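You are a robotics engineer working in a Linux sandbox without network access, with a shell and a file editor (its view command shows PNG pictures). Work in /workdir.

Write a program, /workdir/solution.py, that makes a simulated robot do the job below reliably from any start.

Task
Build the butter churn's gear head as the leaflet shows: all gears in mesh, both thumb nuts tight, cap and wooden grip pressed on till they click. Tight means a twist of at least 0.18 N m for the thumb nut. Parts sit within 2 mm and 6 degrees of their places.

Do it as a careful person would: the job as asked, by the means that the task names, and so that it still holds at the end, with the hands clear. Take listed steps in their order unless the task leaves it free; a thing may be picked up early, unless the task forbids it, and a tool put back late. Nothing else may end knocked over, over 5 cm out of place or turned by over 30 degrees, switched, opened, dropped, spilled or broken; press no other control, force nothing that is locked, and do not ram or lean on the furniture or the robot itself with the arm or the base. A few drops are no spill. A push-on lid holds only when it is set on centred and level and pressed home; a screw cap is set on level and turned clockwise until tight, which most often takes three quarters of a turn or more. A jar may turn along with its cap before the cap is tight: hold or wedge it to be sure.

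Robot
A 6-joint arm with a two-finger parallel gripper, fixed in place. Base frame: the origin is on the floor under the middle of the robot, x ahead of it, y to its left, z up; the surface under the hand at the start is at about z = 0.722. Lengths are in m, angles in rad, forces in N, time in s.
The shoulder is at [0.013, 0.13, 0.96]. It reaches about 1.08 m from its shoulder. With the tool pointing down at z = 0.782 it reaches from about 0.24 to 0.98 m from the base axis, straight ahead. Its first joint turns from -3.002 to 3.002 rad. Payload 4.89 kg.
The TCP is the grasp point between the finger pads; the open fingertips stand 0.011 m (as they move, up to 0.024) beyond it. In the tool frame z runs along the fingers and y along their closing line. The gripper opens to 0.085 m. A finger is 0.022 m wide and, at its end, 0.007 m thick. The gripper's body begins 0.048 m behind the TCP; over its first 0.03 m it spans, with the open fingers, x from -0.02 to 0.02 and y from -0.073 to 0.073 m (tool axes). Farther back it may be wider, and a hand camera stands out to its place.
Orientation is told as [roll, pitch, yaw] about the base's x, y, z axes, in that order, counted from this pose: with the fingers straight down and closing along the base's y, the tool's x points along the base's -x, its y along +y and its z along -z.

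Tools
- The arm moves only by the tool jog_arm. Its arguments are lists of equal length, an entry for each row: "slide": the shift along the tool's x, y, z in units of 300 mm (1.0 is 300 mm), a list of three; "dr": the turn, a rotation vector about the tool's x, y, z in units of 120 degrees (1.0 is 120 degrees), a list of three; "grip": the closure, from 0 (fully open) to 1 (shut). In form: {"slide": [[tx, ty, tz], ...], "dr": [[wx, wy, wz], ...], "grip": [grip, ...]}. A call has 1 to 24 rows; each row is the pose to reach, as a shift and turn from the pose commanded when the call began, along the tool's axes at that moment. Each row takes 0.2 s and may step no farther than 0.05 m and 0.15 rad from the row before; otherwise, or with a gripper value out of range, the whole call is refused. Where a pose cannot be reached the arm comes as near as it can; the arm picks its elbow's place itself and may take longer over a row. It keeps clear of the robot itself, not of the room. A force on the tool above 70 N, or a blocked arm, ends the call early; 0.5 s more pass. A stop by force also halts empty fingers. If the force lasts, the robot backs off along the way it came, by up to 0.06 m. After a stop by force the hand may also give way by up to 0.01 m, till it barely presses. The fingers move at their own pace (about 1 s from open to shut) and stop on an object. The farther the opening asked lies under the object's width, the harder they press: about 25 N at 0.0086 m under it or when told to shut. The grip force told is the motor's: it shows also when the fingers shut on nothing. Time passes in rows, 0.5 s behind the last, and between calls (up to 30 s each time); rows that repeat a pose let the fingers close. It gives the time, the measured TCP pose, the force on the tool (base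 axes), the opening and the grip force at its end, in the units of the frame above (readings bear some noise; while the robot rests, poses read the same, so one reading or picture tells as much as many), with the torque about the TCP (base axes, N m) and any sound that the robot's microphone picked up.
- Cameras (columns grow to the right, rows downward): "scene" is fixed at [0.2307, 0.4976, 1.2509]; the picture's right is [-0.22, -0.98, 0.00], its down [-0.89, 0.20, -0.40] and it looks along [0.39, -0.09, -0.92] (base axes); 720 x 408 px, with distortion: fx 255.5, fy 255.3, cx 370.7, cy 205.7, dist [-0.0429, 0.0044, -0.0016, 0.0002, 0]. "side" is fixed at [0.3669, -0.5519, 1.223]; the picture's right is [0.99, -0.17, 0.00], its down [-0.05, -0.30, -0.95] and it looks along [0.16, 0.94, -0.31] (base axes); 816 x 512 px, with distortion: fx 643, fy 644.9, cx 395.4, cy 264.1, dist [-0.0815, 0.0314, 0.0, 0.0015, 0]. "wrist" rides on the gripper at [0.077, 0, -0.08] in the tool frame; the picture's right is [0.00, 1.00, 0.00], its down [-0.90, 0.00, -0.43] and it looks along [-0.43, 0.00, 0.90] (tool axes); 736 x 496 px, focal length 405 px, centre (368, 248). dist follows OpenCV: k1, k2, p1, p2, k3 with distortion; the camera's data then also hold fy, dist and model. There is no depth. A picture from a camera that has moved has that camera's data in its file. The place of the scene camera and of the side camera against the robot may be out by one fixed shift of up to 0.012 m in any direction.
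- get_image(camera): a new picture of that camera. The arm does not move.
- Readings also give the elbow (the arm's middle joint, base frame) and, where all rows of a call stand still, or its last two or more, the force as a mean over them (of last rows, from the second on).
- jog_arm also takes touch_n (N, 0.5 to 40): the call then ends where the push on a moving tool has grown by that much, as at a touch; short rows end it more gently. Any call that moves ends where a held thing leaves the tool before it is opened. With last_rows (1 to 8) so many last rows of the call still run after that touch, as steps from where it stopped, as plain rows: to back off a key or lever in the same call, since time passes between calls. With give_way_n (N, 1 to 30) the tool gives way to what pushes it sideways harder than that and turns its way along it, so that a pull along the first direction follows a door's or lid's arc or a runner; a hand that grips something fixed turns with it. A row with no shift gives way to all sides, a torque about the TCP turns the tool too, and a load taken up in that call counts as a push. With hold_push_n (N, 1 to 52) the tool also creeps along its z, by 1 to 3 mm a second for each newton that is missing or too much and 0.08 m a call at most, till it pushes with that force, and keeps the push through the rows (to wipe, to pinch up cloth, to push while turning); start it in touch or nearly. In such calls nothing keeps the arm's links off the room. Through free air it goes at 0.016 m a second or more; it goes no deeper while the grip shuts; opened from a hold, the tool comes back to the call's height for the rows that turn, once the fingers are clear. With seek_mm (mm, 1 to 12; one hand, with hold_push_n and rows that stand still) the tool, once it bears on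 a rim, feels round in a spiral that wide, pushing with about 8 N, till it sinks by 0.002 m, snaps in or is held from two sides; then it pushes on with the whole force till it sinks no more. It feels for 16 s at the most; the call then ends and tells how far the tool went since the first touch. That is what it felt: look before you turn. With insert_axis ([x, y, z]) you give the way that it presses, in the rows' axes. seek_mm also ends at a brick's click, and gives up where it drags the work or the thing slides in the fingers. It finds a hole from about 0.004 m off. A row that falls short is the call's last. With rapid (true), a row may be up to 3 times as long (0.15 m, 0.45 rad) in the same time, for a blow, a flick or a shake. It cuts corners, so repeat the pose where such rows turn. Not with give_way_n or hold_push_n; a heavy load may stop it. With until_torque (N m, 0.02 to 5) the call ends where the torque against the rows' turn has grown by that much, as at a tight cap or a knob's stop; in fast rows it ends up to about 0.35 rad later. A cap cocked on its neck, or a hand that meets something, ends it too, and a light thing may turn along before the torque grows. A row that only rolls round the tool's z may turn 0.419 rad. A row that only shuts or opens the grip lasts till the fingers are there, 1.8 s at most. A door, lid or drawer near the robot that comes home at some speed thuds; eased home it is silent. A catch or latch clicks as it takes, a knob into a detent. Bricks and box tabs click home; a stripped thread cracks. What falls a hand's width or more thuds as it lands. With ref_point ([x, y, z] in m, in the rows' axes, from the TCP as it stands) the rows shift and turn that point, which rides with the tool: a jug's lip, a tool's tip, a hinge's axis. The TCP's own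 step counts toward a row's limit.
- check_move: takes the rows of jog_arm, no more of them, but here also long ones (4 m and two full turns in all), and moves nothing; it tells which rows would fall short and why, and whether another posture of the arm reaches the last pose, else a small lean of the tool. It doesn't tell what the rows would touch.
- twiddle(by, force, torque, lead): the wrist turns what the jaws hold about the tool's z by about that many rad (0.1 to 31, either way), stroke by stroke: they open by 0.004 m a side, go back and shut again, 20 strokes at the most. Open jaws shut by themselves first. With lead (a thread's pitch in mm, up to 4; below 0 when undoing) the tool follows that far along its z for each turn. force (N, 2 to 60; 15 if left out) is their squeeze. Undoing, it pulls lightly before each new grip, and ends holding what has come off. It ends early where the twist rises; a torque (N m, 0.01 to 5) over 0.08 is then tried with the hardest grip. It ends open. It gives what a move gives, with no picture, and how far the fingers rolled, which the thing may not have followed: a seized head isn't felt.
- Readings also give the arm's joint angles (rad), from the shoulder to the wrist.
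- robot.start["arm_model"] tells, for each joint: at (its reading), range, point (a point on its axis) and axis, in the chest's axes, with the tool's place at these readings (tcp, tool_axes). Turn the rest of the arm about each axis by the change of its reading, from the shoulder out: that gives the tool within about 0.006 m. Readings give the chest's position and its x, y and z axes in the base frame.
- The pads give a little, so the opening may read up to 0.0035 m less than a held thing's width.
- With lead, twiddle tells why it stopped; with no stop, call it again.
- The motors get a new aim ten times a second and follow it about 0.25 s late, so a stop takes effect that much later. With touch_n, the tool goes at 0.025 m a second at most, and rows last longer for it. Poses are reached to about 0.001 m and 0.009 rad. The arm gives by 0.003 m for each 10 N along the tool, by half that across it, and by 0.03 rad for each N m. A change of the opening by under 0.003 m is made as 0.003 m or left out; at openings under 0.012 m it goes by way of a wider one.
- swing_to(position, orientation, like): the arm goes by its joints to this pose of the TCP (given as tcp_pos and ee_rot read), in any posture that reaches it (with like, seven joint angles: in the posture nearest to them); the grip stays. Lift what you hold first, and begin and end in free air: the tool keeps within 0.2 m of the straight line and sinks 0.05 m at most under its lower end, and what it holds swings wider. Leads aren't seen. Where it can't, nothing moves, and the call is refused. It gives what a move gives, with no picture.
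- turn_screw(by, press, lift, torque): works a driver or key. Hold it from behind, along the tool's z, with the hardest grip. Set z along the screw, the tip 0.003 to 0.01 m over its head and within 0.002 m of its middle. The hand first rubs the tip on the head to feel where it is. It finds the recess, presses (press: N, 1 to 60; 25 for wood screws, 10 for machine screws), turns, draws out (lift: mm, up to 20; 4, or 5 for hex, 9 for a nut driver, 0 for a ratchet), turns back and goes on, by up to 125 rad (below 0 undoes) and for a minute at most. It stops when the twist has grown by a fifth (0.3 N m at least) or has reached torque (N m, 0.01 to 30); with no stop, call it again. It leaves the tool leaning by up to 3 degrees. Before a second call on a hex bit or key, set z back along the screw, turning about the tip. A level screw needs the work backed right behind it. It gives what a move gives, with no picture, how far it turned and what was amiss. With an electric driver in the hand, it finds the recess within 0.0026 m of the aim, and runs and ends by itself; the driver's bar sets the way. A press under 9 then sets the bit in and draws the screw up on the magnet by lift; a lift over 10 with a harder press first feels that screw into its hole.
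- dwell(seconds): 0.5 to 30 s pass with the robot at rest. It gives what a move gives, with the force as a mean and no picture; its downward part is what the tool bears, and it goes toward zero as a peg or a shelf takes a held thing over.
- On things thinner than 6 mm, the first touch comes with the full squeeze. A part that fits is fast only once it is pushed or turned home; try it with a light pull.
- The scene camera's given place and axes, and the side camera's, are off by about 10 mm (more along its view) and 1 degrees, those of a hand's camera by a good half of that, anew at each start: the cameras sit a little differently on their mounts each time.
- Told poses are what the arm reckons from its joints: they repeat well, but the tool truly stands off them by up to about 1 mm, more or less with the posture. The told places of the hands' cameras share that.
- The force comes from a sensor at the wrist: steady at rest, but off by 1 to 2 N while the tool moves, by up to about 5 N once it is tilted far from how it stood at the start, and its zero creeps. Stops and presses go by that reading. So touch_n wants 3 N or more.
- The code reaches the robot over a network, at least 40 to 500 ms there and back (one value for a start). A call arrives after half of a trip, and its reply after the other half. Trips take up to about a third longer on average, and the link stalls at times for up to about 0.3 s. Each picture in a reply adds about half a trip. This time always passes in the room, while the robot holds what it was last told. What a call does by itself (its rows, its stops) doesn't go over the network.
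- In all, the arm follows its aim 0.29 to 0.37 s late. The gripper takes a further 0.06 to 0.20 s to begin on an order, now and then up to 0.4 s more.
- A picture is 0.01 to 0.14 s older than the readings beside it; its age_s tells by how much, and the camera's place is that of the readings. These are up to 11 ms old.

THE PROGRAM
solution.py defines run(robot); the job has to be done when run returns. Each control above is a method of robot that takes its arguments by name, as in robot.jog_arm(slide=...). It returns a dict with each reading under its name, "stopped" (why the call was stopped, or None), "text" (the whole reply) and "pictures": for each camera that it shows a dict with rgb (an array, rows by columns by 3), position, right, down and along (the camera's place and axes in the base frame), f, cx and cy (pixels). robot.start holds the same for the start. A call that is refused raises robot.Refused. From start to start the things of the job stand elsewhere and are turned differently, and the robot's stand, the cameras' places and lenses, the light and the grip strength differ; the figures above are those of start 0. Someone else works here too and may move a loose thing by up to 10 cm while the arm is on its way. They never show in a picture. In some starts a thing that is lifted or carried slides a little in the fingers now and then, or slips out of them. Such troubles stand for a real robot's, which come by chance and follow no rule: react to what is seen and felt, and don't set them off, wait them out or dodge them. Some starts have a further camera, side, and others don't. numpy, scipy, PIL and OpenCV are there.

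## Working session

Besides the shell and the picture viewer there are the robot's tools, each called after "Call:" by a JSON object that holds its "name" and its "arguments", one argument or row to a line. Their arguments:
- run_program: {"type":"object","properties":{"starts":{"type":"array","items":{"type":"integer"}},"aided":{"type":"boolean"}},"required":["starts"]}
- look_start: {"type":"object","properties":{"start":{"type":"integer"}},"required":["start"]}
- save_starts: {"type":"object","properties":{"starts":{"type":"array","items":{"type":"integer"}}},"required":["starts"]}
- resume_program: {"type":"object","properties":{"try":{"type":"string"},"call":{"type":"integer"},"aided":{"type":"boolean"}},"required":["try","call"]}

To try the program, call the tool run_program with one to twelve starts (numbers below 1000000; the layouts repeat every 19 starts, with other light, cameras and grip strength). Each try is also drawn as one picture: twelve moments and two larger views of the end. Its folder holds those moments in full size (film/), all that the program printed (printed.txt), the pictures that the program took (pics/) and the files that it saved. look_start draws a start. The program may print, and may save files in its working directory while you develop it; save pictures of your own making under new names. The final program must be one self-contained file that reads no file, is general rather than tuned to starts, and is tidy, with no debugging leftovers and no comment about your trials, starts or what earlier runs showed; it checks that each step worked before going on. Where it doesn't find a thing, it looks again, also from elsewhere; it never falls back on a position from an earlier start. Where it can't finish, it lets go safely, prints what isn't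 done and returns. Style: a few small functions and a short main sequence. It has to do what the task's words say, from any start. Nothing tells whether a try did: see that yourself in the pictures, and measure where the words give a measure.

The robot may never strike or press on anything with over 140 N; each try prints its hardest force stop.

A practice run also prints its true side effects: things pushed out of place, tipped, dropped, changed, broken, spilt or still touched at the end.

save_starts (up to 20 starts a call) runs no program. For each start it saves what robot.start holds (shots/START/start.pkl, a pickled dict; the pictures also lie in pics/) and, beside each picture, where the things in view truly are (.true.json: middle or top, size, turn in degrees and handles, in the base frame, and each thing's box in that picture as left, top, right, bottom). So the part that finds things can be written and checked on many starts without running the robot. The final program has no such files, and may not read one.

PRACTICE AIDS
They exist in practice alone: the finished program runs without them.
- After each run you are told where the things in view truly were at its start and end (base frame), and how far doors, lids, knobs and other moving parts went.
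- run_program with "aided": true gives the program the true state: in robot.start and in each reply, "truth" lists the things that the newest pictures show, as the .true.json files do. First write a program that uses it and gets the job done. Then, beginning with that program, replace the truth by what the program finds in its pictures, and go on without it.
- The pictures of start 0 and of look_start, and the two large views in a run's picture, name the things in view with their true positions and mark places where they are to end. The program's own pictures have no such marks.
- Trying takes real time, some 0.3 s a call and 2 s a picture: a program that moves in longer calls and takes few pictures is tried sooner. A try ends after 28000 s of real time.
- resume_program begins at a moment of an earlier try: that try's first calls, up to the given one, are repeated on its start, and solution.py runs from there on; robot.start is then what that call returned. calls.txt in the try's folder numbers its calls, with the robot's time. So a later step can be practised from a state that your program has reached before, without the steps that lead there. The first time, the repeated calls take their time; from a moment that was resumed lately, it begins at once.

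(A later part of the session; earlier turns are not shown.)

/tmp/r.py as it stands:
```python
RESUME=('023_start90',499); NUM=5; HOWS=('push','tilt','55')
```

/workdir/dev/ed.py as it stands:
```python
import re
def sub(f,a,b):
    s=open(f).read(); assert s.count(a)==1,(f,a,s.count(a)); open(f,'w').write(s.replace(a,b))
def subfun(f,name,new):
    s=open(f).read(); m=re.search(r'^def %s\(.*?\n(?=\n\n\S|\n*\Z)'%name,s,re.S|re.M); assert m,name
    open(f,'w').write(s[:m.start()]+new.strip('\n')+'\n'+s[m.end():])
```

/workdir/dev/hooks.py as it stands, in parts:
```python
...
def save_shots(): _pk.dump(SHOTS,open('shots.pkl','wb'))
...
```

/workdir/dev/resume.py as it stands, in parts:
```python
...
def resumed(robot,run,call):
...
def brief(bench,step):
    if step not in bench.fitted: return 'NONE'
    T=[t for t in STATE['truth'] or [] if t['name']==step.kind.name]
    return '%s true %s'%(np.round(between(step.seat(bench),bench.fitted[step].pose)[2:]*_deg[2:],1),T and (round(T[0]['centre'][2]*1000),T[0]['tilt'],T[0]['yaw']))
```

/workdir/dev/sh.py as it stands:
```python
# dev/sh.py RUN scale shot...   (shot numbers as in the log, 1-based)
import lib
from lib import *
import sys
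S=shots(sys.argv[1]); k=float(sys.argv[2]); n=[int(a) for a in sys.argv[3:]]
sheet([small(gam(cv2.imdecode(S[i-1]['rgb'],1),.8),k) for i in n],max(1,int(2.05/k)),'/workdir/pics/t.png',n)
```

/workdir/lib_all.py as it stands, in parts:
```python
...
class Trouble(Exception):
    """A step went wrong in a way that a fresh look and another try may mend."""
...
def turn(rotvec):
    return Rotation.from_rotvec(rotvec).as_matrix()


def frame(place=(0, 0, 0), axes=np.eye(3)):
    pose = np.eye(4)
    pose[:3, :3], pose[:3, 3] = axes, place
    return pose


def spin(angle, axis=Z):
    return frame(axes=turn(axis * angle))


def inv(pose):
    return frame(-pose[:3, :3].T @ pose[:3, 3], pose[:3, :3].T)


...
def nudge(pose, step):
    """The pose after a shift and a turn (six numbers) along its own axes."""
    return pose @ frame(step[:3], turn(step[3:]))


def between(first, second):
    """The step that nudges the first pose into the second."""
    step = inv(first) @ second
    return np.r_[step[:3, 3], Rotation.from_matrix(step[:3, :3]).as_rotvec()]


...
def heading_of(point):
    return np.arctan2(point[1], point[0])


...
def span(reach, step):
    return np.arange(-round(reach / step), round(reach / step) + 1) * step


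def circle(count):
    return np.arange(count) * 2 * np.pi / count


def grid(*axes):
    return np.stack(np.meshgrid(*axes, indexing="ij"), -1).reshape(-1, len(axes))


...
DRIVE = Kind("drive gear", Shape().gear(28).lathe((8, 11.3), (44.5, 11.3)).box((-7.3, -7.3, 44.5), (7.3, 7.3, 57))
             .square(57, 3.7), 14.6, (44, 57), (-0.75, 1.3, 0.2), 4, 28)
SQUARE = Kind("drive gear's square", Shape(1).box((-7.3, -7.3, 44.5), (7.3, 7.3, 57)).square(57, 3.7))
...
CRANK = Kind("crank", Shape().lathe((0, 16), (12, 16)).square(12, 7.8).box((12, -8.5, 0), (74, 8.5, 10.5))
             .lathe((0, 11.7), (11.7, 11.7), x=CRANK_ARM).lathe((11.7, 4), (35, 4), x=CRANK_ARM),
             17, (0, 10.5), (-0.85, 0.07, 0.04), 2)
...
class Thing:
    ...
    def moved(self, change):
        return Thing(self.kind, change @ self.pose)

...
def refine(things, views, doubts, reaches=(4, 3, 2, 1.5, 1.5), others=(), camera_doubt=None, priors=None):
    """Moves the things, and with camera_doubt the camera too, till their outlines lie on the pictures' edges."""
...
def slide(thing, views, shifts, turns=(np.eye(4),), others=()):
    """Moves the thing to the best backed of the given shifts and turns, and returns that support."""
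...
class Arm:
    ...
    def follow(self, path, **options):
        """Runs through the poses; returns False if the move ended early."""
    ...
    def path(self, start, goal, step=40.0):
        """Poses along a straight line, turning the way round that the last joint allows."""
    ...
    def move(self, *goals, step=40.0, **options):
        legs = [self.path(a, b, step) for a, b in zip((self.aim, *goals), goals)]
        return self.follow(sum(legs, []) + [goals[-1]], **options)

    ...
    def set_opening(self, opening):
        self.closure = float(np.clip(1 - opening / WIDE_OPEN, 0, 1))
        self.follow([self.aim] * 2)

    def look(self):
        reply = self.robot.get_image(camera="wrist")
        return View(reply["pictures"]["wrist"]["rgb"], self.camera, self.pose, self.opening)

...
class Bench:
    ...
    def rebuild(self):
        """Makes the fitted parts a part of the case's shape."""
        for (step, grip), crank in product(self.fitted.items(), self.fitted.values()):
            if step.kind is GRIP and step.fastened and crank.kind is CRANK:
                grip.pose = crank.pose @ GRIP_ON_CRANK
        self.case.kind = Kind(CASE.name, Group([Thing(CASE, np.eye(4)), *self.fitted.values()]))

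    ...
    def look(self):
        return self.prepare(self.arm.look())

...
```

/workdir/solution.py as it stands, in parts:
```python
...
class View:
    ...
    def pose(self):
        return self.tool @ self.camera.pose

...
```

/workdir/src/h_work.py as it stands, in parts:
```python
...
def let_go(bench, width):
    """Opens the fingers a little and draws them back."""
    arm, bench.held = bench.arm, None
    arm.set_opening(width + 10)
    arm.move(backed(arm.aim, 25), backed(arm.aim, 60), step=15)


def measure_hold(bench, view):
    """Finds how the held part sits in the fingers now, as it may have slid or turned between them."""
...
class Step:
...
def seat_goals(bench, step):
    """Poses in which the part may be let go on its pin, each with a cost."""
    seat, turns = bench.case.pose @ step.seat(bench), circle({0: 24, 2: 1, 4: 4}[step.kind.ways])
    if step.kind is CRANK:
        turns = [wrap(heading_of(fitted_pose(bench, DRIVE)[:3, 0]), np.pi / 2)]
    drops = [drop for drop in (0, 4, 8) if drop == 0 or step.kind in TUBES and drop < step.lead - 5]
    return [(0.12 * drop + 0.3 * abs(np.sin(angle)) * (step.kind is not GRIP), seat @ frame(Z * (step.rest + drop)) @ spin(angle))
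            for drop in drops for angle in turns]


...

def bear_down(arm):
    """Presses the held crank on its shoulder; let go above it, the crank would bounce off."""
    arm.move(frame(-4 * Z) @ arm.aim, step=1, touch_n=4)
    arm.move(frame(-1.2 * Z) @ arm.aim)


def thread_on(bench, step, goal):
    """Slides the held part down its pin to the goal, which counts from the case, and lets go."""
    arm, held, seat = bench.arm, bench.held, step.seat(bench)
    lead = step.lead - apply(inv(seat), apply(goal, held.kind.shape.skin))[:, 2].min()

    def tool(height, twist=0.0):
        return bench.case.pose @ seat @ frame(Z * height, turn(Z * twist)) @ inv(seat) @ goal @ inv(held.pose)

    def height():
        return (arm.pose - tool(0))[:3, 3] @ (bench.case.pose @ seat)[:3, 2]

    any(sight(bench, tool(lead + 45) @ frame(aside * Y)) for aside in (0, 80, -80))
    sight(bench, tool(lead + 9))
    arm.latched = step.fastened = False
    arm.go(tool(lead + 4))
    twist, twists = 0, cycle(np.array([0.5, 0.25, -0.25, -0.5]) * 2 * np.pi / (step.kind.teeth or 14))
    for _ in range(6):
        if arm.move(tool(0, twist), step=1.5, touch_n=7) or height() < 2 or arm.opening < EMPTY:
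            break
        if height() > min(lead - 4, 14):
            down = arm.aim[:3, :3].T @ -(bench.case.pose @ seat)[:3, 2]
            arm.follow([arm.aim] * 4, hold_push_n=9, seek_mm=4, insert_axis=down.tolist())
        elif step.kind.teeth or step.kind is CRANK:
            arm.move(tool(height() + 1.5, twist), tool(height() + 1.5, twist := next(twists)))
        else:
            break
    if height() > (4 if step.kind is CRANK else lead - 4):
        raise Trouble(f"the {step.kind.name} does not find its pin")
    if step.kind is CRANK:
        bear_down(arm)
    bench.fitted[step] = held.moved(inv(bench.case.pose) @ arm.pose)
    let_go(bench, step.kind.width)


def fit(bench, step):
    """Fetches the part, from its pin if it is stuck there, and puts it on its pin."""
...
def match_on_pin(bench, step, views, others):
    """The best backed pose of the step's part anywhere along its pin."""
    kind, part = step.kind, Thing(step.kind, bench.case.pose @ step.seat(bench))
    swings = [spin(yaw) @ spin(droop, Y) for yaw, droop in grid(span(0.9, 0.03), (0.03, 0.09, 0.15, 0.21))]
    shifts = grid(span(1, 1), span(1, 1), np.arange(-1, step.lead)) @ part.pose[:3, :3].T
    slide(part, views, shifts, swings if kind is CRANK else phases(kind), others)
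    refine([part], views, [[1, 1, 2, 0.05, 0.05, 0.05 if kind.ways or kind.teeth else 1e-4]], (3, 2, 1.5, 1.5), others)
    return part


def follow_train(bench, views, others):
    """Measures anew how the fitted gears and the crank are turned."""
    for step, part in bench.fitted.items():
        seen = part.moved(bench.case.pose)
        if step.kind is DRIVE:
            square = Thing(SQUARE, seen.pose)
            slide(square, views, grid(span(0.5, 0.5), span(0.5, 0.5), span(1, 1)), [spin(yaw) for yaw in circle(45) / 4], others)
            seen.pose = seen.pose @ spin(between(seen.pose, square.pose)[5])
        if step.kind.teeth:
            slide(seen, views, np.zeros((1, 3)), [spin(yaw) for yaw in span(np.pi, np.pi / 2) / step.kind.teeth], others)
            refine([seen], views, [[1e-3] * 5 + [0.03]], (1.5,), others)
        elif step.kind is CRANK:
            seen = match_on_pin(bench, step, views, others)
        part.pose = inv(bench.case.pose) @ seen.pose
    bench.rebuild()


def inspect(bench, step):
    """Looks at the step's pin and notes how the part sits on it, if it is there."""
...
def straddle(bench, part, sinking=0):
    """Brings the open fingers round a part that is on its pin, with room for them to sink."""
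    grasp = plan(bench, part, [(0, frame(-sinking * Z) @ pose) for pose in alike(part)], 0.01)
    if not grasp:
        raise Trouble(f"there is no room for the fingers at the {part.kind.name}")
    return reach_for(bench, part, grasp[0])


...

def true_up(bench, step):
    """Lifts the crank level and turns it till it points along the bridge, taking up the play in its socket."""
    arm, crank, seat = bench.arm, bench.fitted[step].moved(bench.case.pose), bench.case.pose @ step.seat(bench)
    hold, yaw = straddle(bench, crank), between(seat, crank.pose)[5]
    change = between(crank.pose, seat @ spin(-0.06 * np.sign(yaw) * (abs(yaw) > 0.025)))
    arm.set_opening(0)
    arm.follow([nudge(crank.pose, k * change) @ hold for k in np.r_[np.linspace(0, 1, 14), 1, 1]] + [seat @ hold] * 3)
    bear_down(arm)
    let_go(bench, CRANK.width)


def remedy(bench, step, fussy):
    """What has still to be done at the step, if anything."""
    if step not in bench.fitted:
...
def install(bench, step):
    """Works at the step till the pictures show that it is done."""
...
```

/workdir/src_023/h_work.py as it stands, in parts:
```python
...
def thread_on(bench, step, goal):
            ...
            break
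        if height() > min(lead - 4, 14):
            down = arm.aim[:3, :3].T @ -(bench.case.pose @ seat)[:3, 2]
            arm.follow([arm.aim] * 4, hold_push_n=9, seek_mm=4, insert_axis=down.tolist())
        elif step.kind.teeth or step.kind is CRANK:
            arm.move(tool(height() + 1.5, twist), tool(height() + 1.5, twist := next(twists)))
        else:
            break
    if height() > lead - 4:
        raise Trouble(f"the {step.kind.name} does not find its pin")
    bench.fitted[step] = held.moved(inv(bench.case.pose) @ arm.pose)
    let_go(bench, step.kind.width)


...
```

View /workdir/pics/t.png

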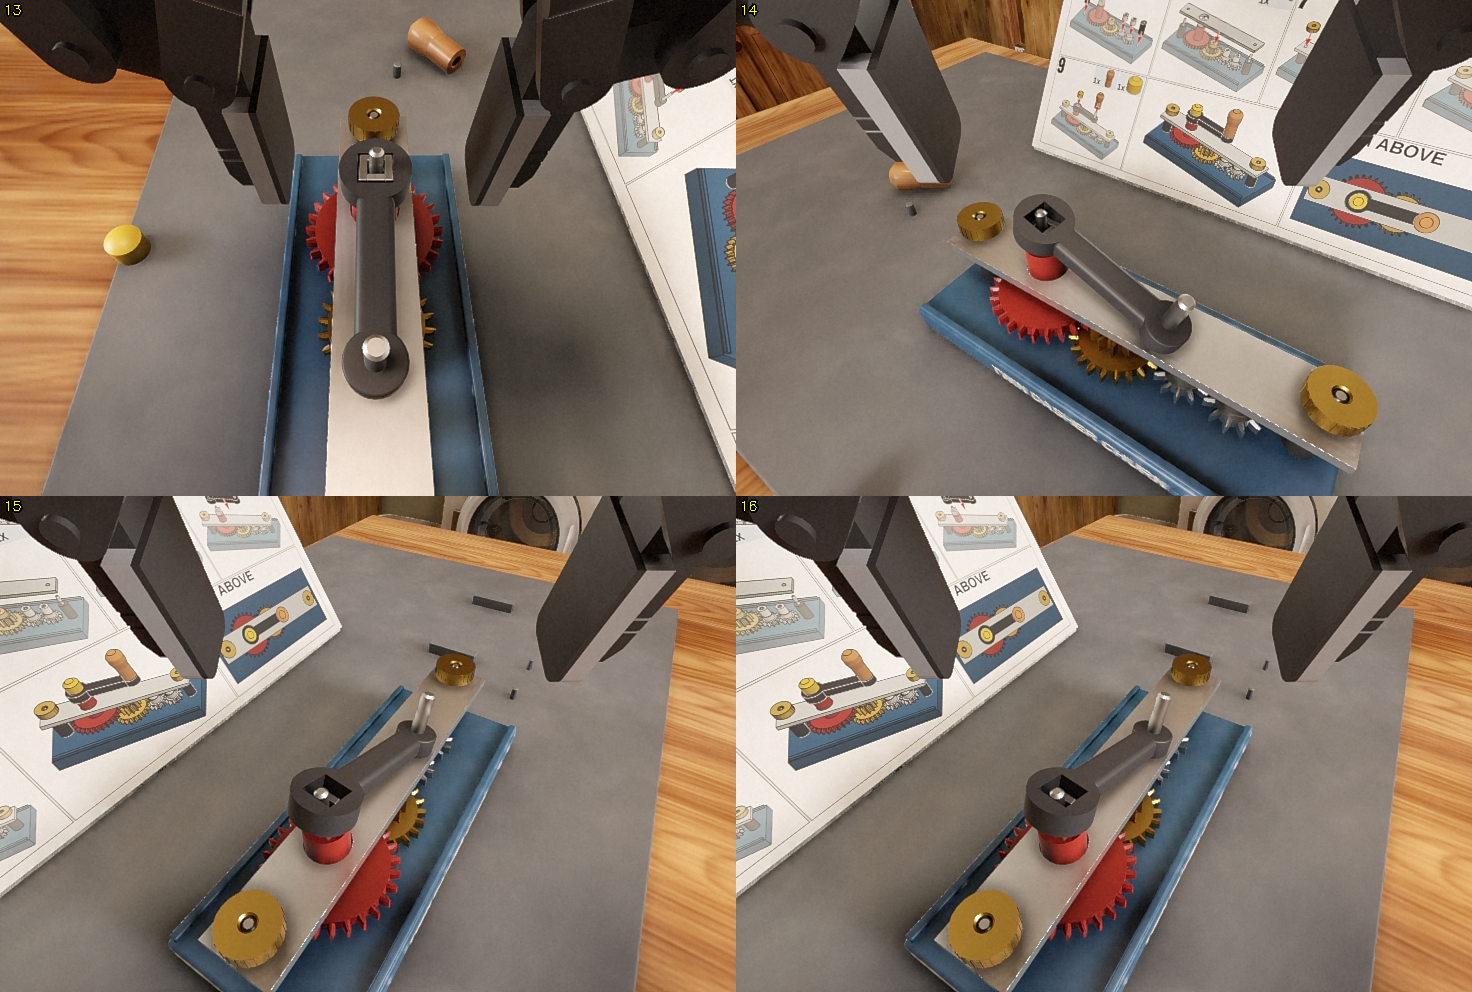

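```bash
cd /workdir && dev/lg 026_start90 '1637.2' 1 12; sed -n 587,596p runs/026_start90/calls.txt | tr '\n' ';'; ./py dev/sh.py 026_start90 0.7 19 20 21 22
```

```text
1637.2 STOP call 589 row 14: touch p [728.2 491.1 851.9] F [-0.4 -0.1 -1.3] w 16.0
1644.6 let go F [-0.8 -0.2 1.6] p [728. 501.6 837.1]
1656.9 case [0.17 0.27 -0.27 0.08 -0.08 -0.02] s 0.52 ERR [0.9 0.5 -0.8] truetilt 0 yaw -44
1656.9 inspect NONE s 0.11 shot 22
1656.9 remedy fit call 600
1703.3 survey shot 34
1703.3 scan missing ['crank'] -> ['crank']
1771.8 survey shot 46
1771.8 scan missing ['crank'] -> ['crank']
1839.5 survey shot 58
1839.5 scan missing ['crank'] -> ['crank']
1909.2 survey shot 70
587 1631.8 s get_image;588 1633.8 s jog_arm;589 1637.2 s jog_arm;590 1638.7 s jog_arm;591 1641.5 s jog_arm;592 1643.4 s jog_arm;593 1644.6 s jog_arm;594 1646.1 s jog_arm;595 1648.1 s jog_arm;596 1650.0 s jog_arm;
```

View /workdir/pics/t.png

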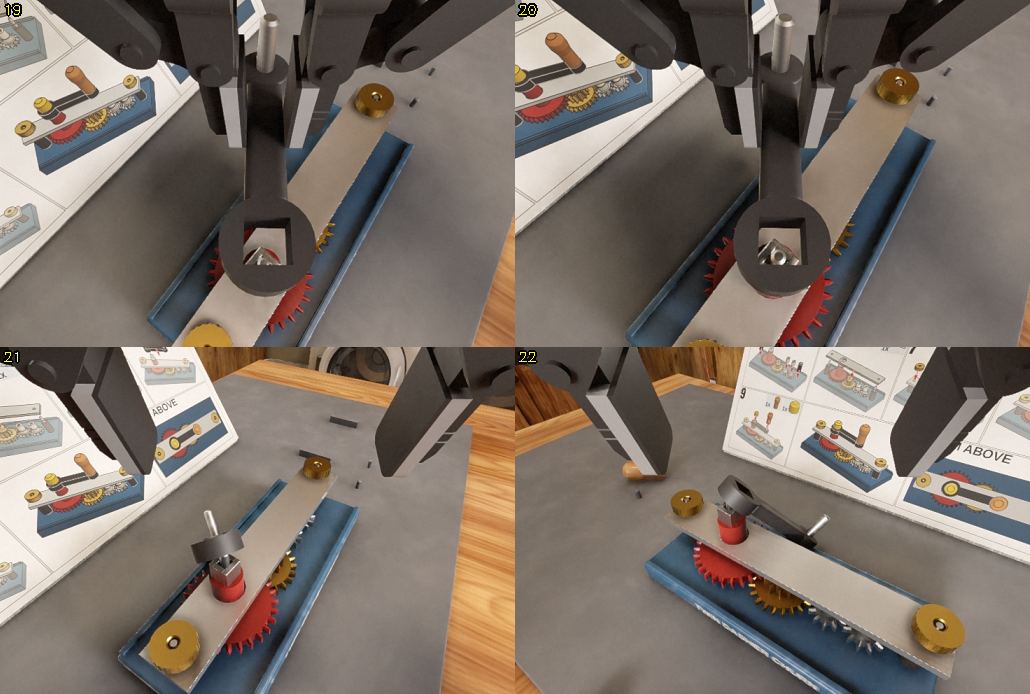

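```bash
cd /workdir && cat > /tmp/e6.py <<'E'
import sys; sys.path.insert(0,'dev')
from ed import *
subfun('src/h_work.py','bear_down','''
def ease_crank(bench, step):
    """Sets the held crank on its shoulder and lets its arm sink into the socket's play; dropped, it would swing off."""
    arm, crank = bench.arm, bench.held
    arm.move(frame(-4 * Z) @ arm.aim, step=1, touch_n=4)
    measure_hold(bench, bench.look())
    _, _, height, _, droop, _ = between(bench.case.pose @ step.seat(bench), arm.pose @ crank.pose)
    if height > 4:
        raise Trouble("the crank does not find its square")
    edge = arm.aim @ crank.pose @ frame(11.3 * X)
    arm.move(frame(-0.6 * Z) @ edge @ spin(0.075 - droop, Y) @ inv(edge) @ arm.aim, step=1)
''')
sub('src/h_work.py','''    if step.kind is CRANK:
        bear_down(arm)
    bench.fitted[step] = held.moved(inv(bench.case.pose) @ arm.pose)
    let_go(bench, step.kind.width)
''','''    leave_on_pin(bench, step)
''')
sub('src/h_work.py','''def thread_on(''','''def leave_on_pin(bench, step):
    if step.kind is CRANK:
        ease_crank(bench, step)
    bench.fitted[step] = bench.held.moved(inv(bench.case.pose) @ bench.arm.pose)
    let_go(bench, step.kind.width)


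def thread_on(''')
sub('src/h_work.py','''    if height() > (4 if step.kind is CRANK else lead - 4):
''','''    if height() > lead - 4:
''')
sub('src/h_work.py','step=1.5, touch_n=7) or','step=1.5, touch_n=4.5 if step.kind is CRANK else 7) or')
subfun('src/h_work.py','true_up','''
def true_up(bench, step):
    """Lifts the crank level and turns it till it points along the bridge, taking up the play in its socket."""
    arm, crank, seat = bench.arm, bench.fitted[step].moved(bench.case.pose), bench.case.pose @ step.seat(bench)
    hold, (_, _, height, _, _, yaw) = straddle(bench, crank), between(seat, crank.pose)
    arm.set_opening(0)
    bench.held = Thing(CRANK, inv(hold), True)
    del bench.fitted[step]
    stops = (height, yaw), (1, yaw), (1, -0.06 * np.sign(yaw) * (abs(yaw) > 0.025)), (1, 0)
    for stop in (seat @ frame(Z * z, turn(Z * angle)) @ hold for z, angle in stops):
        arm.follow([nudge(arm.aim, k * between(arm.aim, stop)) for k in np.linspace(0.125, 1, 8)])
    leave_on_pin(bench, step)
''')
subfun('src/h_work.py','follow_train','''
def square_pose(drive, views, others):
    """The pose of the drive gear's square, which a crank on it gives away."""
    square = Thing(SQUARE, drive.pose)
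    slide(square, views, grid(span(0.5, 0.5), span(0.5, 0.5), span(1, 1)), [spin(yaw) for yaw in circle(45) / 4], others)
    return next((other for other in others if other.kind is CRANK), square).pose


def follow_train(bench, views, others):
    """Measures anew how the fitted gears and the crank are turned."""
    for step, part in bench.fitted.items():
        seen = part.moved(bench.case.pose)
        if step.kind is DRIVE:
            seen.pose = seen.pose @ spin(heading_of((inv(seen.pose) @ square_pose(seen, views, others))[:3, 0]))
        if step.kind.teeth:
            slide(seen, views, np.zeros((1, 3)), [spin(yaw) for yaw in span(np.pi, np.pi / 2) / step.kind.teeth], others)
            refine([seen], views, [[1e-3] * 5 + [0.03]], (1.5,), others)
        elif step.kind is CRANK:
            seen = match_on_pin(bench, step, views, others)
        part.pose = inv(bench.case.pose) @ seen.pose
    bench.rebuild()
''')
sub('src/h_work.py','(0.03, 0.09, 0.15, 0.21))]','(0.08, 0.14, 0.21, 0.28))]')
E
./py /tmp/e6.py; sed -n '/^def true_up/,/^def remedy/p' src/h_work.py
```

```text
def true_up(bench, step):
    """Lifts the crank level and turns it till it points along the bridge, taking up the play in its socket."""
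    arm, crank, seat = bench.arm, bench.fitted[step].moved(bench.case.pose), bench.case.pose @ step.seat(bench)
    hold, (_, _, height, _, _, yaw) = straddle(bench, crank), between(seat, crank.pose)
    arm.set_opening(0)
    bench.held = Thing(CRANK, inv(hold), True)
    del bench.fitted[step]
    stops = (height, yaw), (1, yaw), (1, -0.06 * np.sign(yaw) * (abs(yaw) > 0.025)), (1, 0)
    for stop in (seat @ frame(Z * z, turn(Z * angle)) @ hold for z, angle in stops):
        arm.follow([nudge(arm.aim, k * between(arm.aim, stop)) for k in np.linspace(0.125, 1, 8)])
    leave_on_pin(bench, step)


def remedy(bench, step, fussy):
```

```bash
cd /workdir && cat > /tmp/e7.py <<'E'
import sys; sys.path.insert(0,'dev')
from ed import *
subfun('src/h_work.py','ease_crank','''
def ease_crank(bench, step):
    """Sets the held crank on its shoulder and lets its arm sink into the socket's play; dropped, it would swing off."""
    arm, crank = bench.arm, bench.held
    arm.move(frame(-3.5 * Z) @ arm.aim, step=1, touch_n=4)
    edge = arm.aim @ crank.pose @ frame(11.3 * X)
    droop = between(bench.case.pose @ step.seat(bench), edge)[3:5] @ (np.sin, np.cos)
    arm.move(frame(-0.6 * Z) @ edge @ spin(0.075 - droop, Y) @ inv(edge) @ arm.aim, step=1)
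'''.replace("between(bench.case.pose @ step.seat(bench), edge)[3:5] @ (np.sin, np.cos)","-edge[:3, 0] @ bench.case.pose[:3, 2]").replace("(bench, step)","(bench)"))
sub('src/h_work.py','        ease_crank(bench, step)\n','        ease_crank(bench)\n')
sub('src/h_work.py','''        return (arm.pose - tool(0))[:3, 3] @ (bench.case.pose @ seat)[:3, 2]
''','''        return (inv(bench.case.pose) @ arm.pose @ held.pose - goal)[:3, 3] @ seat[:3, 2]
''')
sub('src/h_work.py','''    if height() > lead - 4:
''','''    if step.kind is CRANK:
        measure_hold(bench, bench.look())    # it may have turned between the fingers instead of going down
    if height() > (4 if step.kind is CRANK else lead - 4):
''')
subfun('src/h_work.py','true_up','''
def true_up(bench, step):
    """Lifts the crank level and turns it till it points along the bridge, taking up the play in its socket."""
    arm, crank, seat = bench.arm, bench.fitted[step].moved(bench.case.pose), bench.case.pose @ step.seat(bench)
    hold, (_, _, height, _, _, yaw) = straddle(bench, crank), between(seat, crank.pose)
    stops = (height - 1, yaw), (0, yaw), (0, -0.06 * np.sign(yaw) * (abs(yaw) > 0.025)), (0, 0)
    poses = [crank.pose] + [seat @ frame(Z * z, turn(Z * angle)) for z, angle in stops]
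    arm.set_opening(0)
    arm.follow([nudge(a, k * between(a, b)) @ hold for a, b in zip(poses, poses[1:]) for k in np.linspace(1 / 6, 1, 6)])
    bench.held = Thing(CRANK, inv(hold), True)
    leave_on_pin(bench, step)
''')
E
./py /tmp/e7.py; cat > dev/x_crank.py <<'E'

_locate=locate
def locate(bench,kind):
    if not any(p.kind is kind for p in bench.parts) and STATE.get('fail_fast'): raise SystemExit('lost '+kind.name)
    return _locate(bench,kind)
def run(robot):
    bench,steps=resumed(robot,*RESUME); arm=bench.arm; step=steps[0]
    def again(n):
        STATE['fail_fast']=True
        for k in range(n):
            true_up(bench,step); inspect(bench,step); print('true_up',brief(bench,step))
            if remedy(bench,step,False): install(bench,step); print('mended',brief(bench,step))
        STATE['fail_fast']=False
    try:
        install(bench,step); print('first',brief(bench,step))
        again(NUM)
        for k in range(3):
            fit(bench,step); inspect(bench,step); print('refit',brief(bench,step))
        install(bench,step); install(bench,steps[1]); print('grip',brief(bench,steps[1]),brief(bench,step)); install(bench,step); print('crank',brief(bench,step))
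        again(NUM)
        install(bench,steps[3]); print('cap',brief(bench,steps[3])); install(bench,step);  print('crank',brief(bench,step))
        again(2)
    except SystemExit as e: print(e)
    finally: save_shots()
E
echo "RESUME=('023_start90',499); NUM=8" > /tmp/r.py; ./build dev/hooks.py dev/log.py dev/resume.py /tmp/r.py dev/x_crank.py; python -m pyflakes solution.py 2>&1 | head -5
```

```text
python3.13: No module named pyflakes
```

Call:
{"name": "resume_program", "arguments": {
  "try": "023_start90",
  "call": 499,
  "aided": true
}}

```text
start 90: the program crashed; ended at 2856 s after 583 calls; force stops 0; side effects: none; picture: runs/027_start90/film.png
truly, at the start (base frame, m): gear case middle [0.717, 0.461, 0.781], turned -43.0 degrees; wide bush middle [0.599, 0.446, 0.737], turned -67.0 degrees; pinion middle [0.877, 0.485, 0.739], turned -98.0 degrees; collar middle [0.732, 0.298, 0.738], turned -20.0 degrees; pinion middle [0.669, 0.389, 0.739], turned 29.0 degrees; collar middle [0.905, 0.079, 0.738], turned 156.0 degrees; double gear middle [0.448, 0.503, 0.746], turned 29.0 degrees; drive gear middle [0.317, 0.71, 0.76], turned 171.0 degrees; pillar middle [0.766, 0.528, 0.747], turned -57.0 degrees; pillar middle [0.971, 0.049, 0.747], turned 96.0 degrees; bridge middle [0.957, 0.293, 0.746], turned -43.0 degrees; crank middle [0.445, 0.67, 0.749], turned 70.0 degrees; thumb nut middle [0.813, 0.161, 0.738], turned 111.0 degrees; thumb nut middle [1.033, 0.143, 0.738], turned 19.0 degrees; axle cap middle [0.568, 0.392, 0.739], turned 4.0 degrees; wooden grip middle [0.572, 0.683, 0.744], turned -7.0 degrees
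truly, at the end (base frame, m): gear case middle [0.718, 0.462, 0.781], turned -43.0 degrees; pinion middle [0.77, 0.414, 0.76], turned 32.0 degrees; double gear middle [0.716, 0.464, 0.767], turned -42.0 degrees; drive gear middle [0.679, 0.498, 0.792], turned 48.0 degrees; bridge middle [0.718, 0.461, 0.787], turned -43.0 degrees; crank middle [0.709, 0.471, 0.823], turned -42.0 degrees; thumb nut middle [0.641, 0.533, 0.797], turned 50.0 degrees; axle cap middle [0.679, 0.498, 0.83], turned -69.0 degrees; wooden grip middle [0.742, 0.441, 0.839], turned 109.0 degrees; grey work board middle [0.786, 0.535, 0.732], turned -43.0 degrees; gear head leaflet middle [0.897, 0.654, 0.864], turned -43.0 degrees
first [ 0.4  0.2  4.7 -0.1] true (823, 5, -43.0)
true_up [ 0.6 -0.3  5.   0.1] true (823, 5, -43.0)
true_up [ 0.7 -0.3  5.1  0.3] true (823, 5, -43.0)
true_up [0.2 0.1 5.1 0.2] true (823, 5, -43.0)
true_up [0.6 0.1 5.1 0.2] true (823, 5, -43.0)
true_up [ 0.6 -0.5  5.2  0.7] true (823, 5, -42.0)
true_up [0.7 0.  5.2 0.1] true (823, 5, -43.0)
true_up [0.6 0.  5.1 0.1] true (823, 5, -43.0)
true_up [ 0.7 -0.4  5.3  0.3] true (823, 5, -43.0)
refit [ 0.6 -0.6  5.1  0.1] true (823, 5, -43.0)
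refit [ 0.5 -0.4  5.1  0.2] true (823, 5, -43.0)
refit [ 0.7 -0.2  5.2  0.4] true (823, 5, -43.0)
Trying again: the arm stopped on its way (stopped in row 5: the held thing left the tool; the commanded pose is now the measured one).
grip [0. 0. 0. 0.] true (839, 7, 109.0) [ 1.9 -0.3  6.4  1.5] true (824, 7, -42.0)
crank [ 0.7 -0.4  4.3 -0.1] true (823, 5, -43.0)
true_up [ 0.5 -0.1  5.   0.2] true (823, 5, -43.0)
true_up [ 0.6 -0.6  4.6  0.6] true (823, 5, -43.0)
true_up [0.5 0.4 4.7 0.2] true (823, 5, -42.0)
true_up [0.7 0.1 5.  0.5] true (823, 5, -42.0)
true_up [ 0.7 -0.6  4.9  0.7] true (823, 5, -42.0)
true_up [ 0.7 -0.3  4.4  0.7] true (823, 5, -42.0)
true_up [ 0.7 -0.2  5.1  0.5] true (823, 5, -42.0)
true_up [ 0.6 -0.5  5.1  0.7] true (823, 5, -42.0)
cap [-0.2  0.   0.4 -0. ] true (830, 0, -69.0)
crank [ 0.4 -0.4  4.7  0.8] true (823, 5, -42.0)
Traceback (most recent call last):
  File "solution.py", line 1671, in run
    again(2)
    ~~~~~^^^
  File "solution.py", line 1660, in again
    true_up(bench,step); inspect(bench,step); print('true_up',brief(bench,step))
    ~~~~~~~^^^^^^^^^^^^
  File "solution.py", line 1595, in g
    try: r=f(*a,**k)
           ~^^^^^^^^
  File "solution.py", line 1484, in true_up
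    hold, (_, _, height, _, _, yaw) = straddle(bench, crank), between(seat, crank.pose)
                                      ~~~~~~~~^^^^^^^^^^^^^^
  File "solution.py", line 1447, in straddle
    return reach_for(bench, part, grasp[0])
  File "solution.py", line 1595, in g
    try: r=f(*a,**k)
           ~^^^^^^^^
  File "solution.py", line 1182, in reach_for
    raise Trouble(f"the {kind.name} is not where it was")
<run_path>.Trouble: the crank is not where it was
```

```bash
cd /workdir; dev/lg 023_start92 '===== crank' 1 75 | grep -v "STOP\|plan\|took\|survey\|scan" | cut -c1-150; dev/lg 027_start90 '===== wooden' 1 30 | cut -c1-160
```

```text
1445.7 ===== crank -52.9 call 465 shot 131 cpu 348
1458.5 located crank [373.2 727.4 749.2] tilt 0.2 yaw -160 ERR [-0.8 -0.6 0.2] truetilt 0 yaw -160 s 0.56 shot 133
1479.1 reached [-0.09 -0.01 0.16 0.13 0.48 0.06] crank [373.1 727.4 749. ] tilt 0.7 yaw -160 ERR [-0.9 -0.6 0. ] truetilt 0 yaw -160
1487.4 hold [0.97 0.22 0.95 -0.53 -0.29 0.02] s 0.66/0.66 crank [591. 577.7 897.8] tilt 0.9 yaw -84 ERR [-0. -1.3 0.8] truetilt 1 yaw -84 shot 135
1487.4 case [-0.01 0.75 -0.28 -0.03 0.03 -0.06] s 0.45 ERR [-0.8 -0.7 2.7] truetilt 0 yaw -45
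1492.1 hold [0.09 -0.06 0.09 -0.12 -0.04 -0.01] s 0.65/0.65 crank [590.3 579.4 860.4] tilt 1.1 yaw -84 ERR [-0.7 -0.6 1.4] truetilt 1 yaw -84 shot 136
1492.1 case [-0.77 0.68 -1.17 0.36 -0.07 -0. ] s 0.45 ERR [-1.2 0.1 1.6] truetilt 0 yaw -45
1521.3 let go F [0.1 -0.1 -1.5] p [590. 581.1 848.7]
1536.2 case [0.02 -0.06 0.3 0.06 0.06 0. ] s 0.55 ERR [-1.2 -0. 1.9] truetilt 0 yaw -45
1536.2 inspect NONE s 0.13 shot 138
1536.2 remedy fit call 502
1648.5 located crank [503.3 546.2 749.1] tilt 0.1 yaw -58 ERR [-1.7 0.2 0.1] truetilt 0 yaw -58 s 0.54 shot 152
1675.8 reached [-0.45 0.03 0.16 0.08 -0.09 0.19] crank [503.2 546.7 749.3] tilt 0.2 yaw -58 ERR [-1.8 0.7 0.3] truetilt 0 yaw -58
1712.7 hold [-0.67 -0.32 0.7 -0.05 0.18 0.01] s 0.57/0.57 crank [612. 589.8 895.5] tilt 0.6 yaw -45 ERR [-2. 0.8 1.5] truetilt 1 yaw -45 shot 154
1712.7 case [-0.59 0.07 0.14 -0.01 -0.01 0.08] s 0.49 ERR [-1.6 0.5 2. ] truetilt 0 yaw -45
1717.7 hold [-0.02 0.01 0.04 -0.01 0.01 0.01] s 0.56/0.56 crank [612.4 590.2 859. ] tilt 0.5 yaw -45 ERR [-1.6 1.2 1. ] truetilt 0 yaw -45 shot 155
1717.7 case [-0.04 0.15 0.18 -0.04 -0.08 -0.05] s 0.47 ERR [-1.5 0.7 2.2] truetilt 0 yaw -45
1726.8 let go F [-0.1 -0.3 -1.2] p [613.5 590. 835.7]
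1742.4 case [1.98 -0.4 -0.36 -0.18 0.15 0.27] s 0.51 ERR [-2.2 0. 1.8] truetilt 0 yaw -45
1742.4 inspect [0.37 0.66 -0.16 0.22 5.42 -5.46] crank [613. 585.6 823.9] tilt 5.5 yaw -50 ERR [-1. 0.6 -0.1] truetilt 6 yaw -51 s 0.55 shot 157
1742.4 remedy true_up call 553
1742.4 TRUE_UP
1780.8 reached [0.08 0.08 0.18 -0.04 0.12 -0.35] crank [613. 585.4 823.9] tilt 5.7 yaw -51 ERR [-1. 0.4 -0.1] truetilt 6 yaw -51
1787.9 let go F [-0.1 -0.4 -1.6] p [614.1 588.6 830.3]
1804.0 case [-0.24 -0.03 0.18 0. -0.04 -0.04] s 0.47 ERR [-1.4 0.2 2. ] truetilt 0 yaw -45
1804.0 inspect [0.72 0.26 0.04 1.4 5.74 -3.59] crank [613.6 585.9 824. ] tilt 5.9 yaw -49 ERR [-0.4 -0.1 1. ] truetilt 5 yaw -49 s 0.57 shot 160
1804.0 remedy true_up call 568
1804.0 TRUE_UP
1848.6 reached [0.14 0.28 0.3 -0.23 0.26 -0.13] crank [613.9 585.9 824.1] tilt 6.1 yaw -49 ERR [-0.1 -0.1 1.1] truetilt 5 yaw -49
1855.3 let go F [2.2 -1. -1.8] p [614.3 588.5 830.7]
1870.6 case [0.11 0.12 -0.09 0.01 0.01 -0.06] s 0.48 ERR [-1.3 0.2 1.9] truetilt 0 yaw -45
1870.6 inspect [0.51 -0.67 -1.91 -0.76 4.79 -0.34] crank [614.8 587.4 822.6] tilt 5.0 yaw -45 ERR [-0.2 0.4 -0.4] truetilt 5 yaw -46 s 0.56 shot 163
1870.6 ===== wooden grip 29.1 call 583 shot 163 cpu 494
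1908.7 located wooden grip [472.3 679.3 743.9] tilt 86.4 yaw 108 ERR [-0.7 0.3 -0.1] truetilt 86 yaw -154 s 0.73 shot 165
1925.1 reached [-0.34 0.04 -0.04 -0.23 -0.06 -0. ] wooden grip [472.2 679.2 744.3] tilt 86.3 yaw 108 ERR [-0.8 0.2 0.3] truetilt 86 yaw -154
1936.6 hold [-0.87 -0.4 -0.44 0.07 -0.6 0. ] s 0.69/0.74 wooden grip [650.1 552.4 907.4] tilt 4.0 yaw -0 ERR [-1.9 0.4 -0.6] truetilt 3 yaw 152 shot 1
1936.6 case [0. 0. 0. 0. 0. 0.] HIDDEN ERR [-1.3 0.2 1.9] truetilt 0 yaw -45
1939.9 hold [-0. -0.23 0.04 -0.66 -0.14 0. ] s 0.76/0.77 wooden grip [651.9 632.5 910.7] tilt 4.2 yaw -0 ERR [-2.1 0.5 -0.3] truetilt 4 yaw 152 shot 1
1939.9 case [0. 0. 0. 0. 0. 0.] HIDDEN ERR [-1.3 0.2 1.9] truetilt 0 yaw -45
1943.7 hold SLID [0.51 -1.04 -1.85 -1.6 -4.31 -0.1 ] s 0.28/0.77 wooden grip [648.7 472.3 901.3] tilt 0.8 yaw -1 ERR [-2.3 0.3 -0.7] truetilt 1 yaw 15
1943.7 case [0. 0. 0. 0. 0. 0.] HIDDEN ERR [-1.3 0.2 1.9] truetilt 0 yaw -45
1946.9 hold [-0.17 0.04 0.04 0.24 0.04 -0. ] s 0.71/0.70 wooden grip [648. 554.1 871.2] tilt 4.8 yaw -1 ERR [-2. 0.1 -0.8] truetilt 5 yaw 152 shot 170
1946.9 case [-0.74 -0.64 -0.61 0.02 0.1 0.08] s 0.45 ERR [-2.2 0.2 1.3] truetilt 0 yaw -45
1954.9 let go F [-1. 0.9 1.6] p [637. 553.9 865.4]
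1969.8 case [0.34 0.45 0.6 -0.05 0.01 0.03] s 0.54 ERR [-1.6 0.3 1.9] truetilt 0 yaw -45
1969.8 inspect [0.66 -0.52 1.27 2.18 0.46 0. ] wooden grip [645.8 554.3 840.3] tilt 5.9 yaw -46 ERR [-1.2 0.3 0.3] truetilt 6 yaw 153 s 0.78 shot 172
1969.8 remedy press call 614
2012.5 case [-0.04 0.49 -0.22 0.02 0.09 0.03] s 0.54 ERR [-1.2 0.6 1.7] truetilt 0 yaw -45
2012.5 inspect [0. 0. 0. 0. 0. 0.] wooden grip [645. 554.8 839.8] tilt 6.0 yaw -46 ERR [-2. 0.8 0.8] truetilt 7 yaw 151 s 0.73 shot 174
2012.5 ===== crank -52.9 call 626 shot 174 cpu 508
2028.7 case [-0.06 -0. 0.16 0.06 0. -0.05] s 0.51 ERR [-1.3 0.6 1.8] truetilt 0 yaw -45
2028.7 inspect [-0.03 -1.61 0.64 -0.37 5.74 -1.05] crank [613.5 586.9 824.5] tilt 6.1 yaw -46 ERR [-1.5 -0.1 0.5] truetilt 7 yaw -46 s 0.58 shot 176
2028.7 ===== axle cap -52.9 call 631 shot 176 cpu 518
2158.2 ===== wooden grip 29.1 call 801 shot 61 cpu 192
2176.0 located wooden grip [572. 677.3 743.5] tilt 87.1 yaw 179 ERR [-0. 0.3 -0.5] truetilt 86 yaw -87 s 0.73 shot 63
2176.0 plan [41, 41] tip [2.87 -0.01 37.71]
2187.4 reached [-0.12 0.23 0.02 0.12 -0.13 0. ] wooden grip [572. 677.1 743.7] tilt 87.0 yaw 179 ERR [-0. 0.1 -0.3] truetilt 86 yaw -87
2190.4 STOP call 815 row 5: the held thing left the tool p [543.9 679.6 811.3] F [-0.8 -1.3 -0.9] w 0.0
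2190.4 TROUBLE in take the arm stopped on its way (row 5: the held thing left the tool) call 815 shot 64
2201.4 REFIND case [0. 0. 0. 0. 0. 0.] s [0.52 0.52 0.52] ERR [-0. 0.6 -0.8] truetilt 0 yaw -43 shot 66
2221.8 case [-0.03 -0.07 0.11 0.06 0.04 0.07] s 0.58 ERR [-0.1 0.6 -0.6] truetilt 0 yaw -43
2221.8 inspect NONE s 0.10 shot 68
2221.8 remedy fit call 827
2234.7 located wooden grip [567.8 680.3 744. ] tilt 87.5 yaw 180 ERR [0.8 1.3 0. ] truetilt 85 yaw -80 s 0.58 shot 70
2234.7 plan [42, 41] tip [3.59 -0. 37.02]
2250.2 reached [-0.32 -0.22 -0.02 0.11 -0.01 0. ] wooden grip [567.8 680.5 744.3] tilt 87.5 yaw 180 ERR [0.8 1.5 0.3] truetilt 85 yaw -80
2253.9 took w 26.9 F [-0.9 -0.6 -1.1]
2260.6 hold SLID [3.07 0.97 -1.4 2.06 -3.51 0.08] s 0.72/0.81 wooden grip [747.2 435.1 904.5] tilt 1.5 yaw -58 ERR [0.2 -0.9 -1.5] truetilt 4 yaw 105 shot 72
2260.6 case [-0.15 -0.06 0.1 -0.02 -0.03 -0.11] s 0.53 ERR [-0.2 0.6 -0.5] truetilt 0 yaw -43
2263.0 hold [-0.14 0.14 0.36 0.21 0.04 -0. ] s 0.84/0.86 wooden grip [743.3 438.5 870.8] tilt 5.1 yaw -58 ERR [0.3 -0.5 -1.2] truetilt 6 yaw 105 shot 73
2263.0 case [0.08 0.1 0.27 -0.02 -0.02 0.09] s 0.52 ERR [-0.1 0.7 -0.3] truetilt 0 yaw -43
2269.5 let go F [-1.4 -0.8 0. ] p [738.2 449.8 870.2]
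2283.0 case [0.04 -0.03 -0.2 0.09 0.06 0.04] s 0.59 ERR [-0.1 0.5 -0.5] truetilt 0 yaw -43
2283.0 inspect [0.36 -0.18 1.03 0.01 0.52 -0. ] wooden grip [743. 440.7 840.1] tilt 5.5 yaw -42 ERR [0. -0.3 0.1] truetilt 5 yaw 110 s 0.77 shot 75
2283.0 remedy press call 855
2295.9 STOP call 858 row 13: touch p [746.4 437.3 888.9] F [-0.8 -0.5 1.6] w 0.0
2303.0 STOP call 861 HEARD snap p [749. 436.3 881.3] F [5.8 -6.2 26. ] w 0.0
2316.2 case [-0.12 -0.03 -0.08 -0.01 0.08 0. ] s 0.58 ERR [0.8 -0.5 -0.6] truetilt 0 yaw -43
2316.2 inspect [0. 0. 0. 0. 0. 0.] wooden grip [743.5 441.7 838. ] tilt 6.5 yaw -41 ERR [0.5 0.7 -1. ] truetilt 7 yaw 109 s 0.76 shot 77
2316.2 ===== crank -52.9 call 867 shot 77 cpu 220
2327.8 case [-0.07 0.15 -0.02 0. -0.06 -0.01] s 0.59 ERR [0.8 -0.3 -0.6] truetilt 0 yaw -43
2327.8 inspect [-0.28 0.16 2.04 -0.32 6.98 1.78] crank [709.7 471.4 822.5] tilt 7.0 yaw -41 ERR [0.7 0.4 -1.5] truetilt 7 yaw -42 s 0.63 shot 79
2327.8 remedy true_up call 872
```

```bash
cd /workdir && for s in 92 90 88 86 93 89 94 85; do echo -n "$s: "; awk '/=====/{printf "|"} / case .*ERR/{match($0,/ERR \[[^]]*\]/); split(substr($0,RSTART+5,RLENGTH-6),a," "); if(n++%3==0) printf "%s ",a[3]}' runs/023_start$s/log.txt | cut -c1-200; echo; done;  grep -m1 "case gear" runs/023_start*/log.txt | cut -c9-190; grep " inspect \[" runs/023_start92/log.txt | sed -E 's/ +/ /g' | cut -c1-75 | head -16
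```

```text
92: 1.4 |0.8 |1. |0.9 |1.4 |2.1 1.3 |1.4 |1.3 |1.5 |1.4 |1.8 |2.2 |3.3 2. 3. |1.9 1.8 |1.9 1.3 |1.8 |1.5 |

90: -0.5 |-0.1 |-0.6 |-0.2 |-0.1 |-0.3 -0. |0. |-0.5 |-0.6 |-0.1 |-0.2 -0.5 |-0.5 |-0.8 -0.4 |-0.5 |-0.6 -0.7 ||-0.3 -0.5 |

88: -0.1 |-0.1 |-0.1 |-0.2 |-0.1 |-0.3 |0.1 |-1.2 |-0.2 |-0.4 |0. |-0. 0. |-0. -0.6 |-0.3 -0.5 |-0.4 |-0.5 -0.6 -0.4 -0.2 -0.1 

86: 1.1 |1. |0.8 |0.6 |1. |1. |1.1 |0.9 |0.8 |0.9 |1.3 |1.1 |0.9 1. |0.9 0.6 0.6 0.6 1. 

93: -0.3 |-0.4 |-0.5 |-0.3 |-0.1 |-0.3 |-0.6 -0.5 -0.2 |-0.6 |-0.1 |-0.4 |-0.3 |-0.3 |-0.7 -0.5 |-0.5 0.2 

89: 0.3 |0.3 |0.6 |0.8 |0.6 |0.7 |0.7 |0.5 |0.4 |0.5 |0.3 0.9 |0.6 |0.6 0.7 |0.7 |0.4 0.3 -0.1 0.2 0.4 -0.1 

94: -0.5 |-0.2 |-0.3 |-0.2 |-0.4 |-0.4 |-0.1 |-0.5 |-0. |-0.1 |-0.1 |-0.5 -0.3 -0.3 -0.1 -0.3 -0.4 0.2 0. 

85: -0.5 |-0.5 |-0.5 |-0.5 |-0.6 |-0.4 -0.4 |-0.5 |-0.6 |-0.6 |-0.5 |-0.4 |-0.6 |-0.8 -0.7 |-0.3 

_start79/log.txt:  38.6 case gear case [632.  420.4 780.9] tilt 0.1 yaw -45 ERR [ 0.   0.4 -0.1] truetilt 0 yaw -45 [ 3.01  0.37  1.73 -0.02 -0.32 -0.26]
_start80/log.txt:  39.0 case gear case [640.9 480.2 780.8] tilt 0.1 yaw -52 ERR [ 0.9  0.2 -0.2] truetilt 0 yaw -52 [-2.63  5.24 -2.48  0.45  0.01 -0.57]
_start81/log.txt:  44.6 case gear case [564.4 397.4 781.2] tilt 0.1 yaw -134 ERR [0.4 0.4 0.2] truetilt 0 yaw -134 [-3.48 -2.4   0.4   0.03  0.25  0.03]
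_start85/log.txt:  43.4 case gear case [606.1 437.4 780.5] tilt 0.2 yaw -45 ERR [ 0.1 -0.6 -0.5] truetilt 0 yaw -45 [ 2.09 -3.65  3.28 -0.06  0.24 -0.37]
_start86/log.txt:  38.9 case gear case [565.9 555.8 782.1] tilt 0.4 yaw -21 ERR [-0.1 -0.2  1.1] truetilt 0 yaw -21 [ -2.55  -3.14 -15.45  -0.26  -0.38   0.44]
_start88/log.txt:  39.9 case gear case [609.1 445.5 778.9] tilt 1.2 yaw 54 ERR [ 0.1  0.5 -0.1] truetilt 1 yaw 55 [-7.44  0.46  7.15 -0.46 -0.   -0.22]
_start89/log.txt:  41.1 case gear case [609.  393.5 781.3] tilt 0.1 yaw -135 ERR [0.  0.5 0.3] truetilt 0 yaw -135 [-10.83   2.45  -7.4    0.12  -0.5   -0.14]
_start90/log.txt:  38.4 case gear case [717.8 461.5 780.5] tilt 0.1 yaw -43 ERR [ 0.8  0.5 -0.5] truetilt 0 yaw -43 [ 4.76  7.99  8.07  0.27 -0.09 -0.61]
_start91/log.txt:  46.9 case gear case [514.  303.6 781.7] tilt 0.3 yaw -47 ERR [ 1.  -0.4  0.7] truetilt 0 yaw -47 [-6.77 -0.3  -6.32 -0.35  0.96 -0.24]
_start92/log.txt:  43.1 case gear case [623.2 579.9 782.4] tilt 0.2 yaw -45 ERR [-0.8 -0.1  1.4] truetilt 0 yaw -45 [ 2.84  2.2   5.84 -0.55  0.12  0.17]
_start93/log.txt:  41.3 case gear case [671.6 538.6 780.7] tilt 0.1 yaw 140 ERR [-0.4 -0.4 -0.3] truetilt 0 yaw 140 [-1.9  -0.18  0.69  0.16 -0.04 -0.05]
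_start94/log.txt:  55.0 case gear case [609.7 434.9 780.5] tilt 0.2 yaw -44 ERR [-0.3 -0.1 -0.5] truetilt 0 yaw -44 [  0.31  -1.29 -13.13  -0.82  -0.03   0.01]
 191.9 inspect [ 0.7 0.03 -0.58 -0.7 -0.78 -0. ] wide bush [586.5 616.9 758
 250.1 inspect [ 0.97 0.77 -0.82 0.34 -0.95 2.07] pinion [652.2 551.5 761.2
 318.4 inspect [ 0.36 -0.04 -1.03 -0.27 0.36 12.92] pinion [673.1 530.4 761
 374.5 inspect [ 0.2 0.81 -1.13 0.26 0.46 2.95] double gear [622. 582. 768.
 517.5 inspect [ 0.17 0.13 -0.93 0.25 -0.1 0.15] drive gear [585.6 617.1 79
 574.8 inspect [ 0.46 -0.26 -1.83 -0.07 -0.11 -0. ] pillar [549.5 653.5 767
 631.1 inspect [ 1.46 -0.46 -1.28 -0.5 -0.38 -0. ] pillar [697.6 505.2 767.
 683.6 inspect [ 0.85 0.02 -1.03 0.56 -0.54 0. ] collar [651.5 551.2 776.8]
 734.5 inspect [ 1.39 -0.29 -1.07 -0.68 -0.13 -0. ] collar [673.3 529.5 776
 791.8 inspect [ 1.47 -0.37 -0.87 0.75 0.28 0.13] bridge [623.5 578.7 787.9
 842.6 inspect [ 0.52 0.32 4.32 -0.24 -0.47 -0. ] thumb nut [549.2 654. 803
1096.7 inspect [-0.07 0.21 -1.61 0.08 -0.47 -0. ] thumb nut [549.1 654.1 79
1238.5 inspect [ 0.32 1.08 3.37 0.3 -0.2 -0. ] thumb nut [697.6 505.4 803.3
1445.7 inspect [ 1.17 0.32 -1.38 0.26 0.11 0. ] thumb nut [697.7 503.8 798.
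1742.4 inspect [ 0.37 0.66 -0.16 0.22 5.42 -5.46] crank [613. 585.6 823.9] 
1804.0 inspect [ 0.72 0.26 0.04 1.4 5.74 -3.59] crank [613.6 585.9 824. ] t
```

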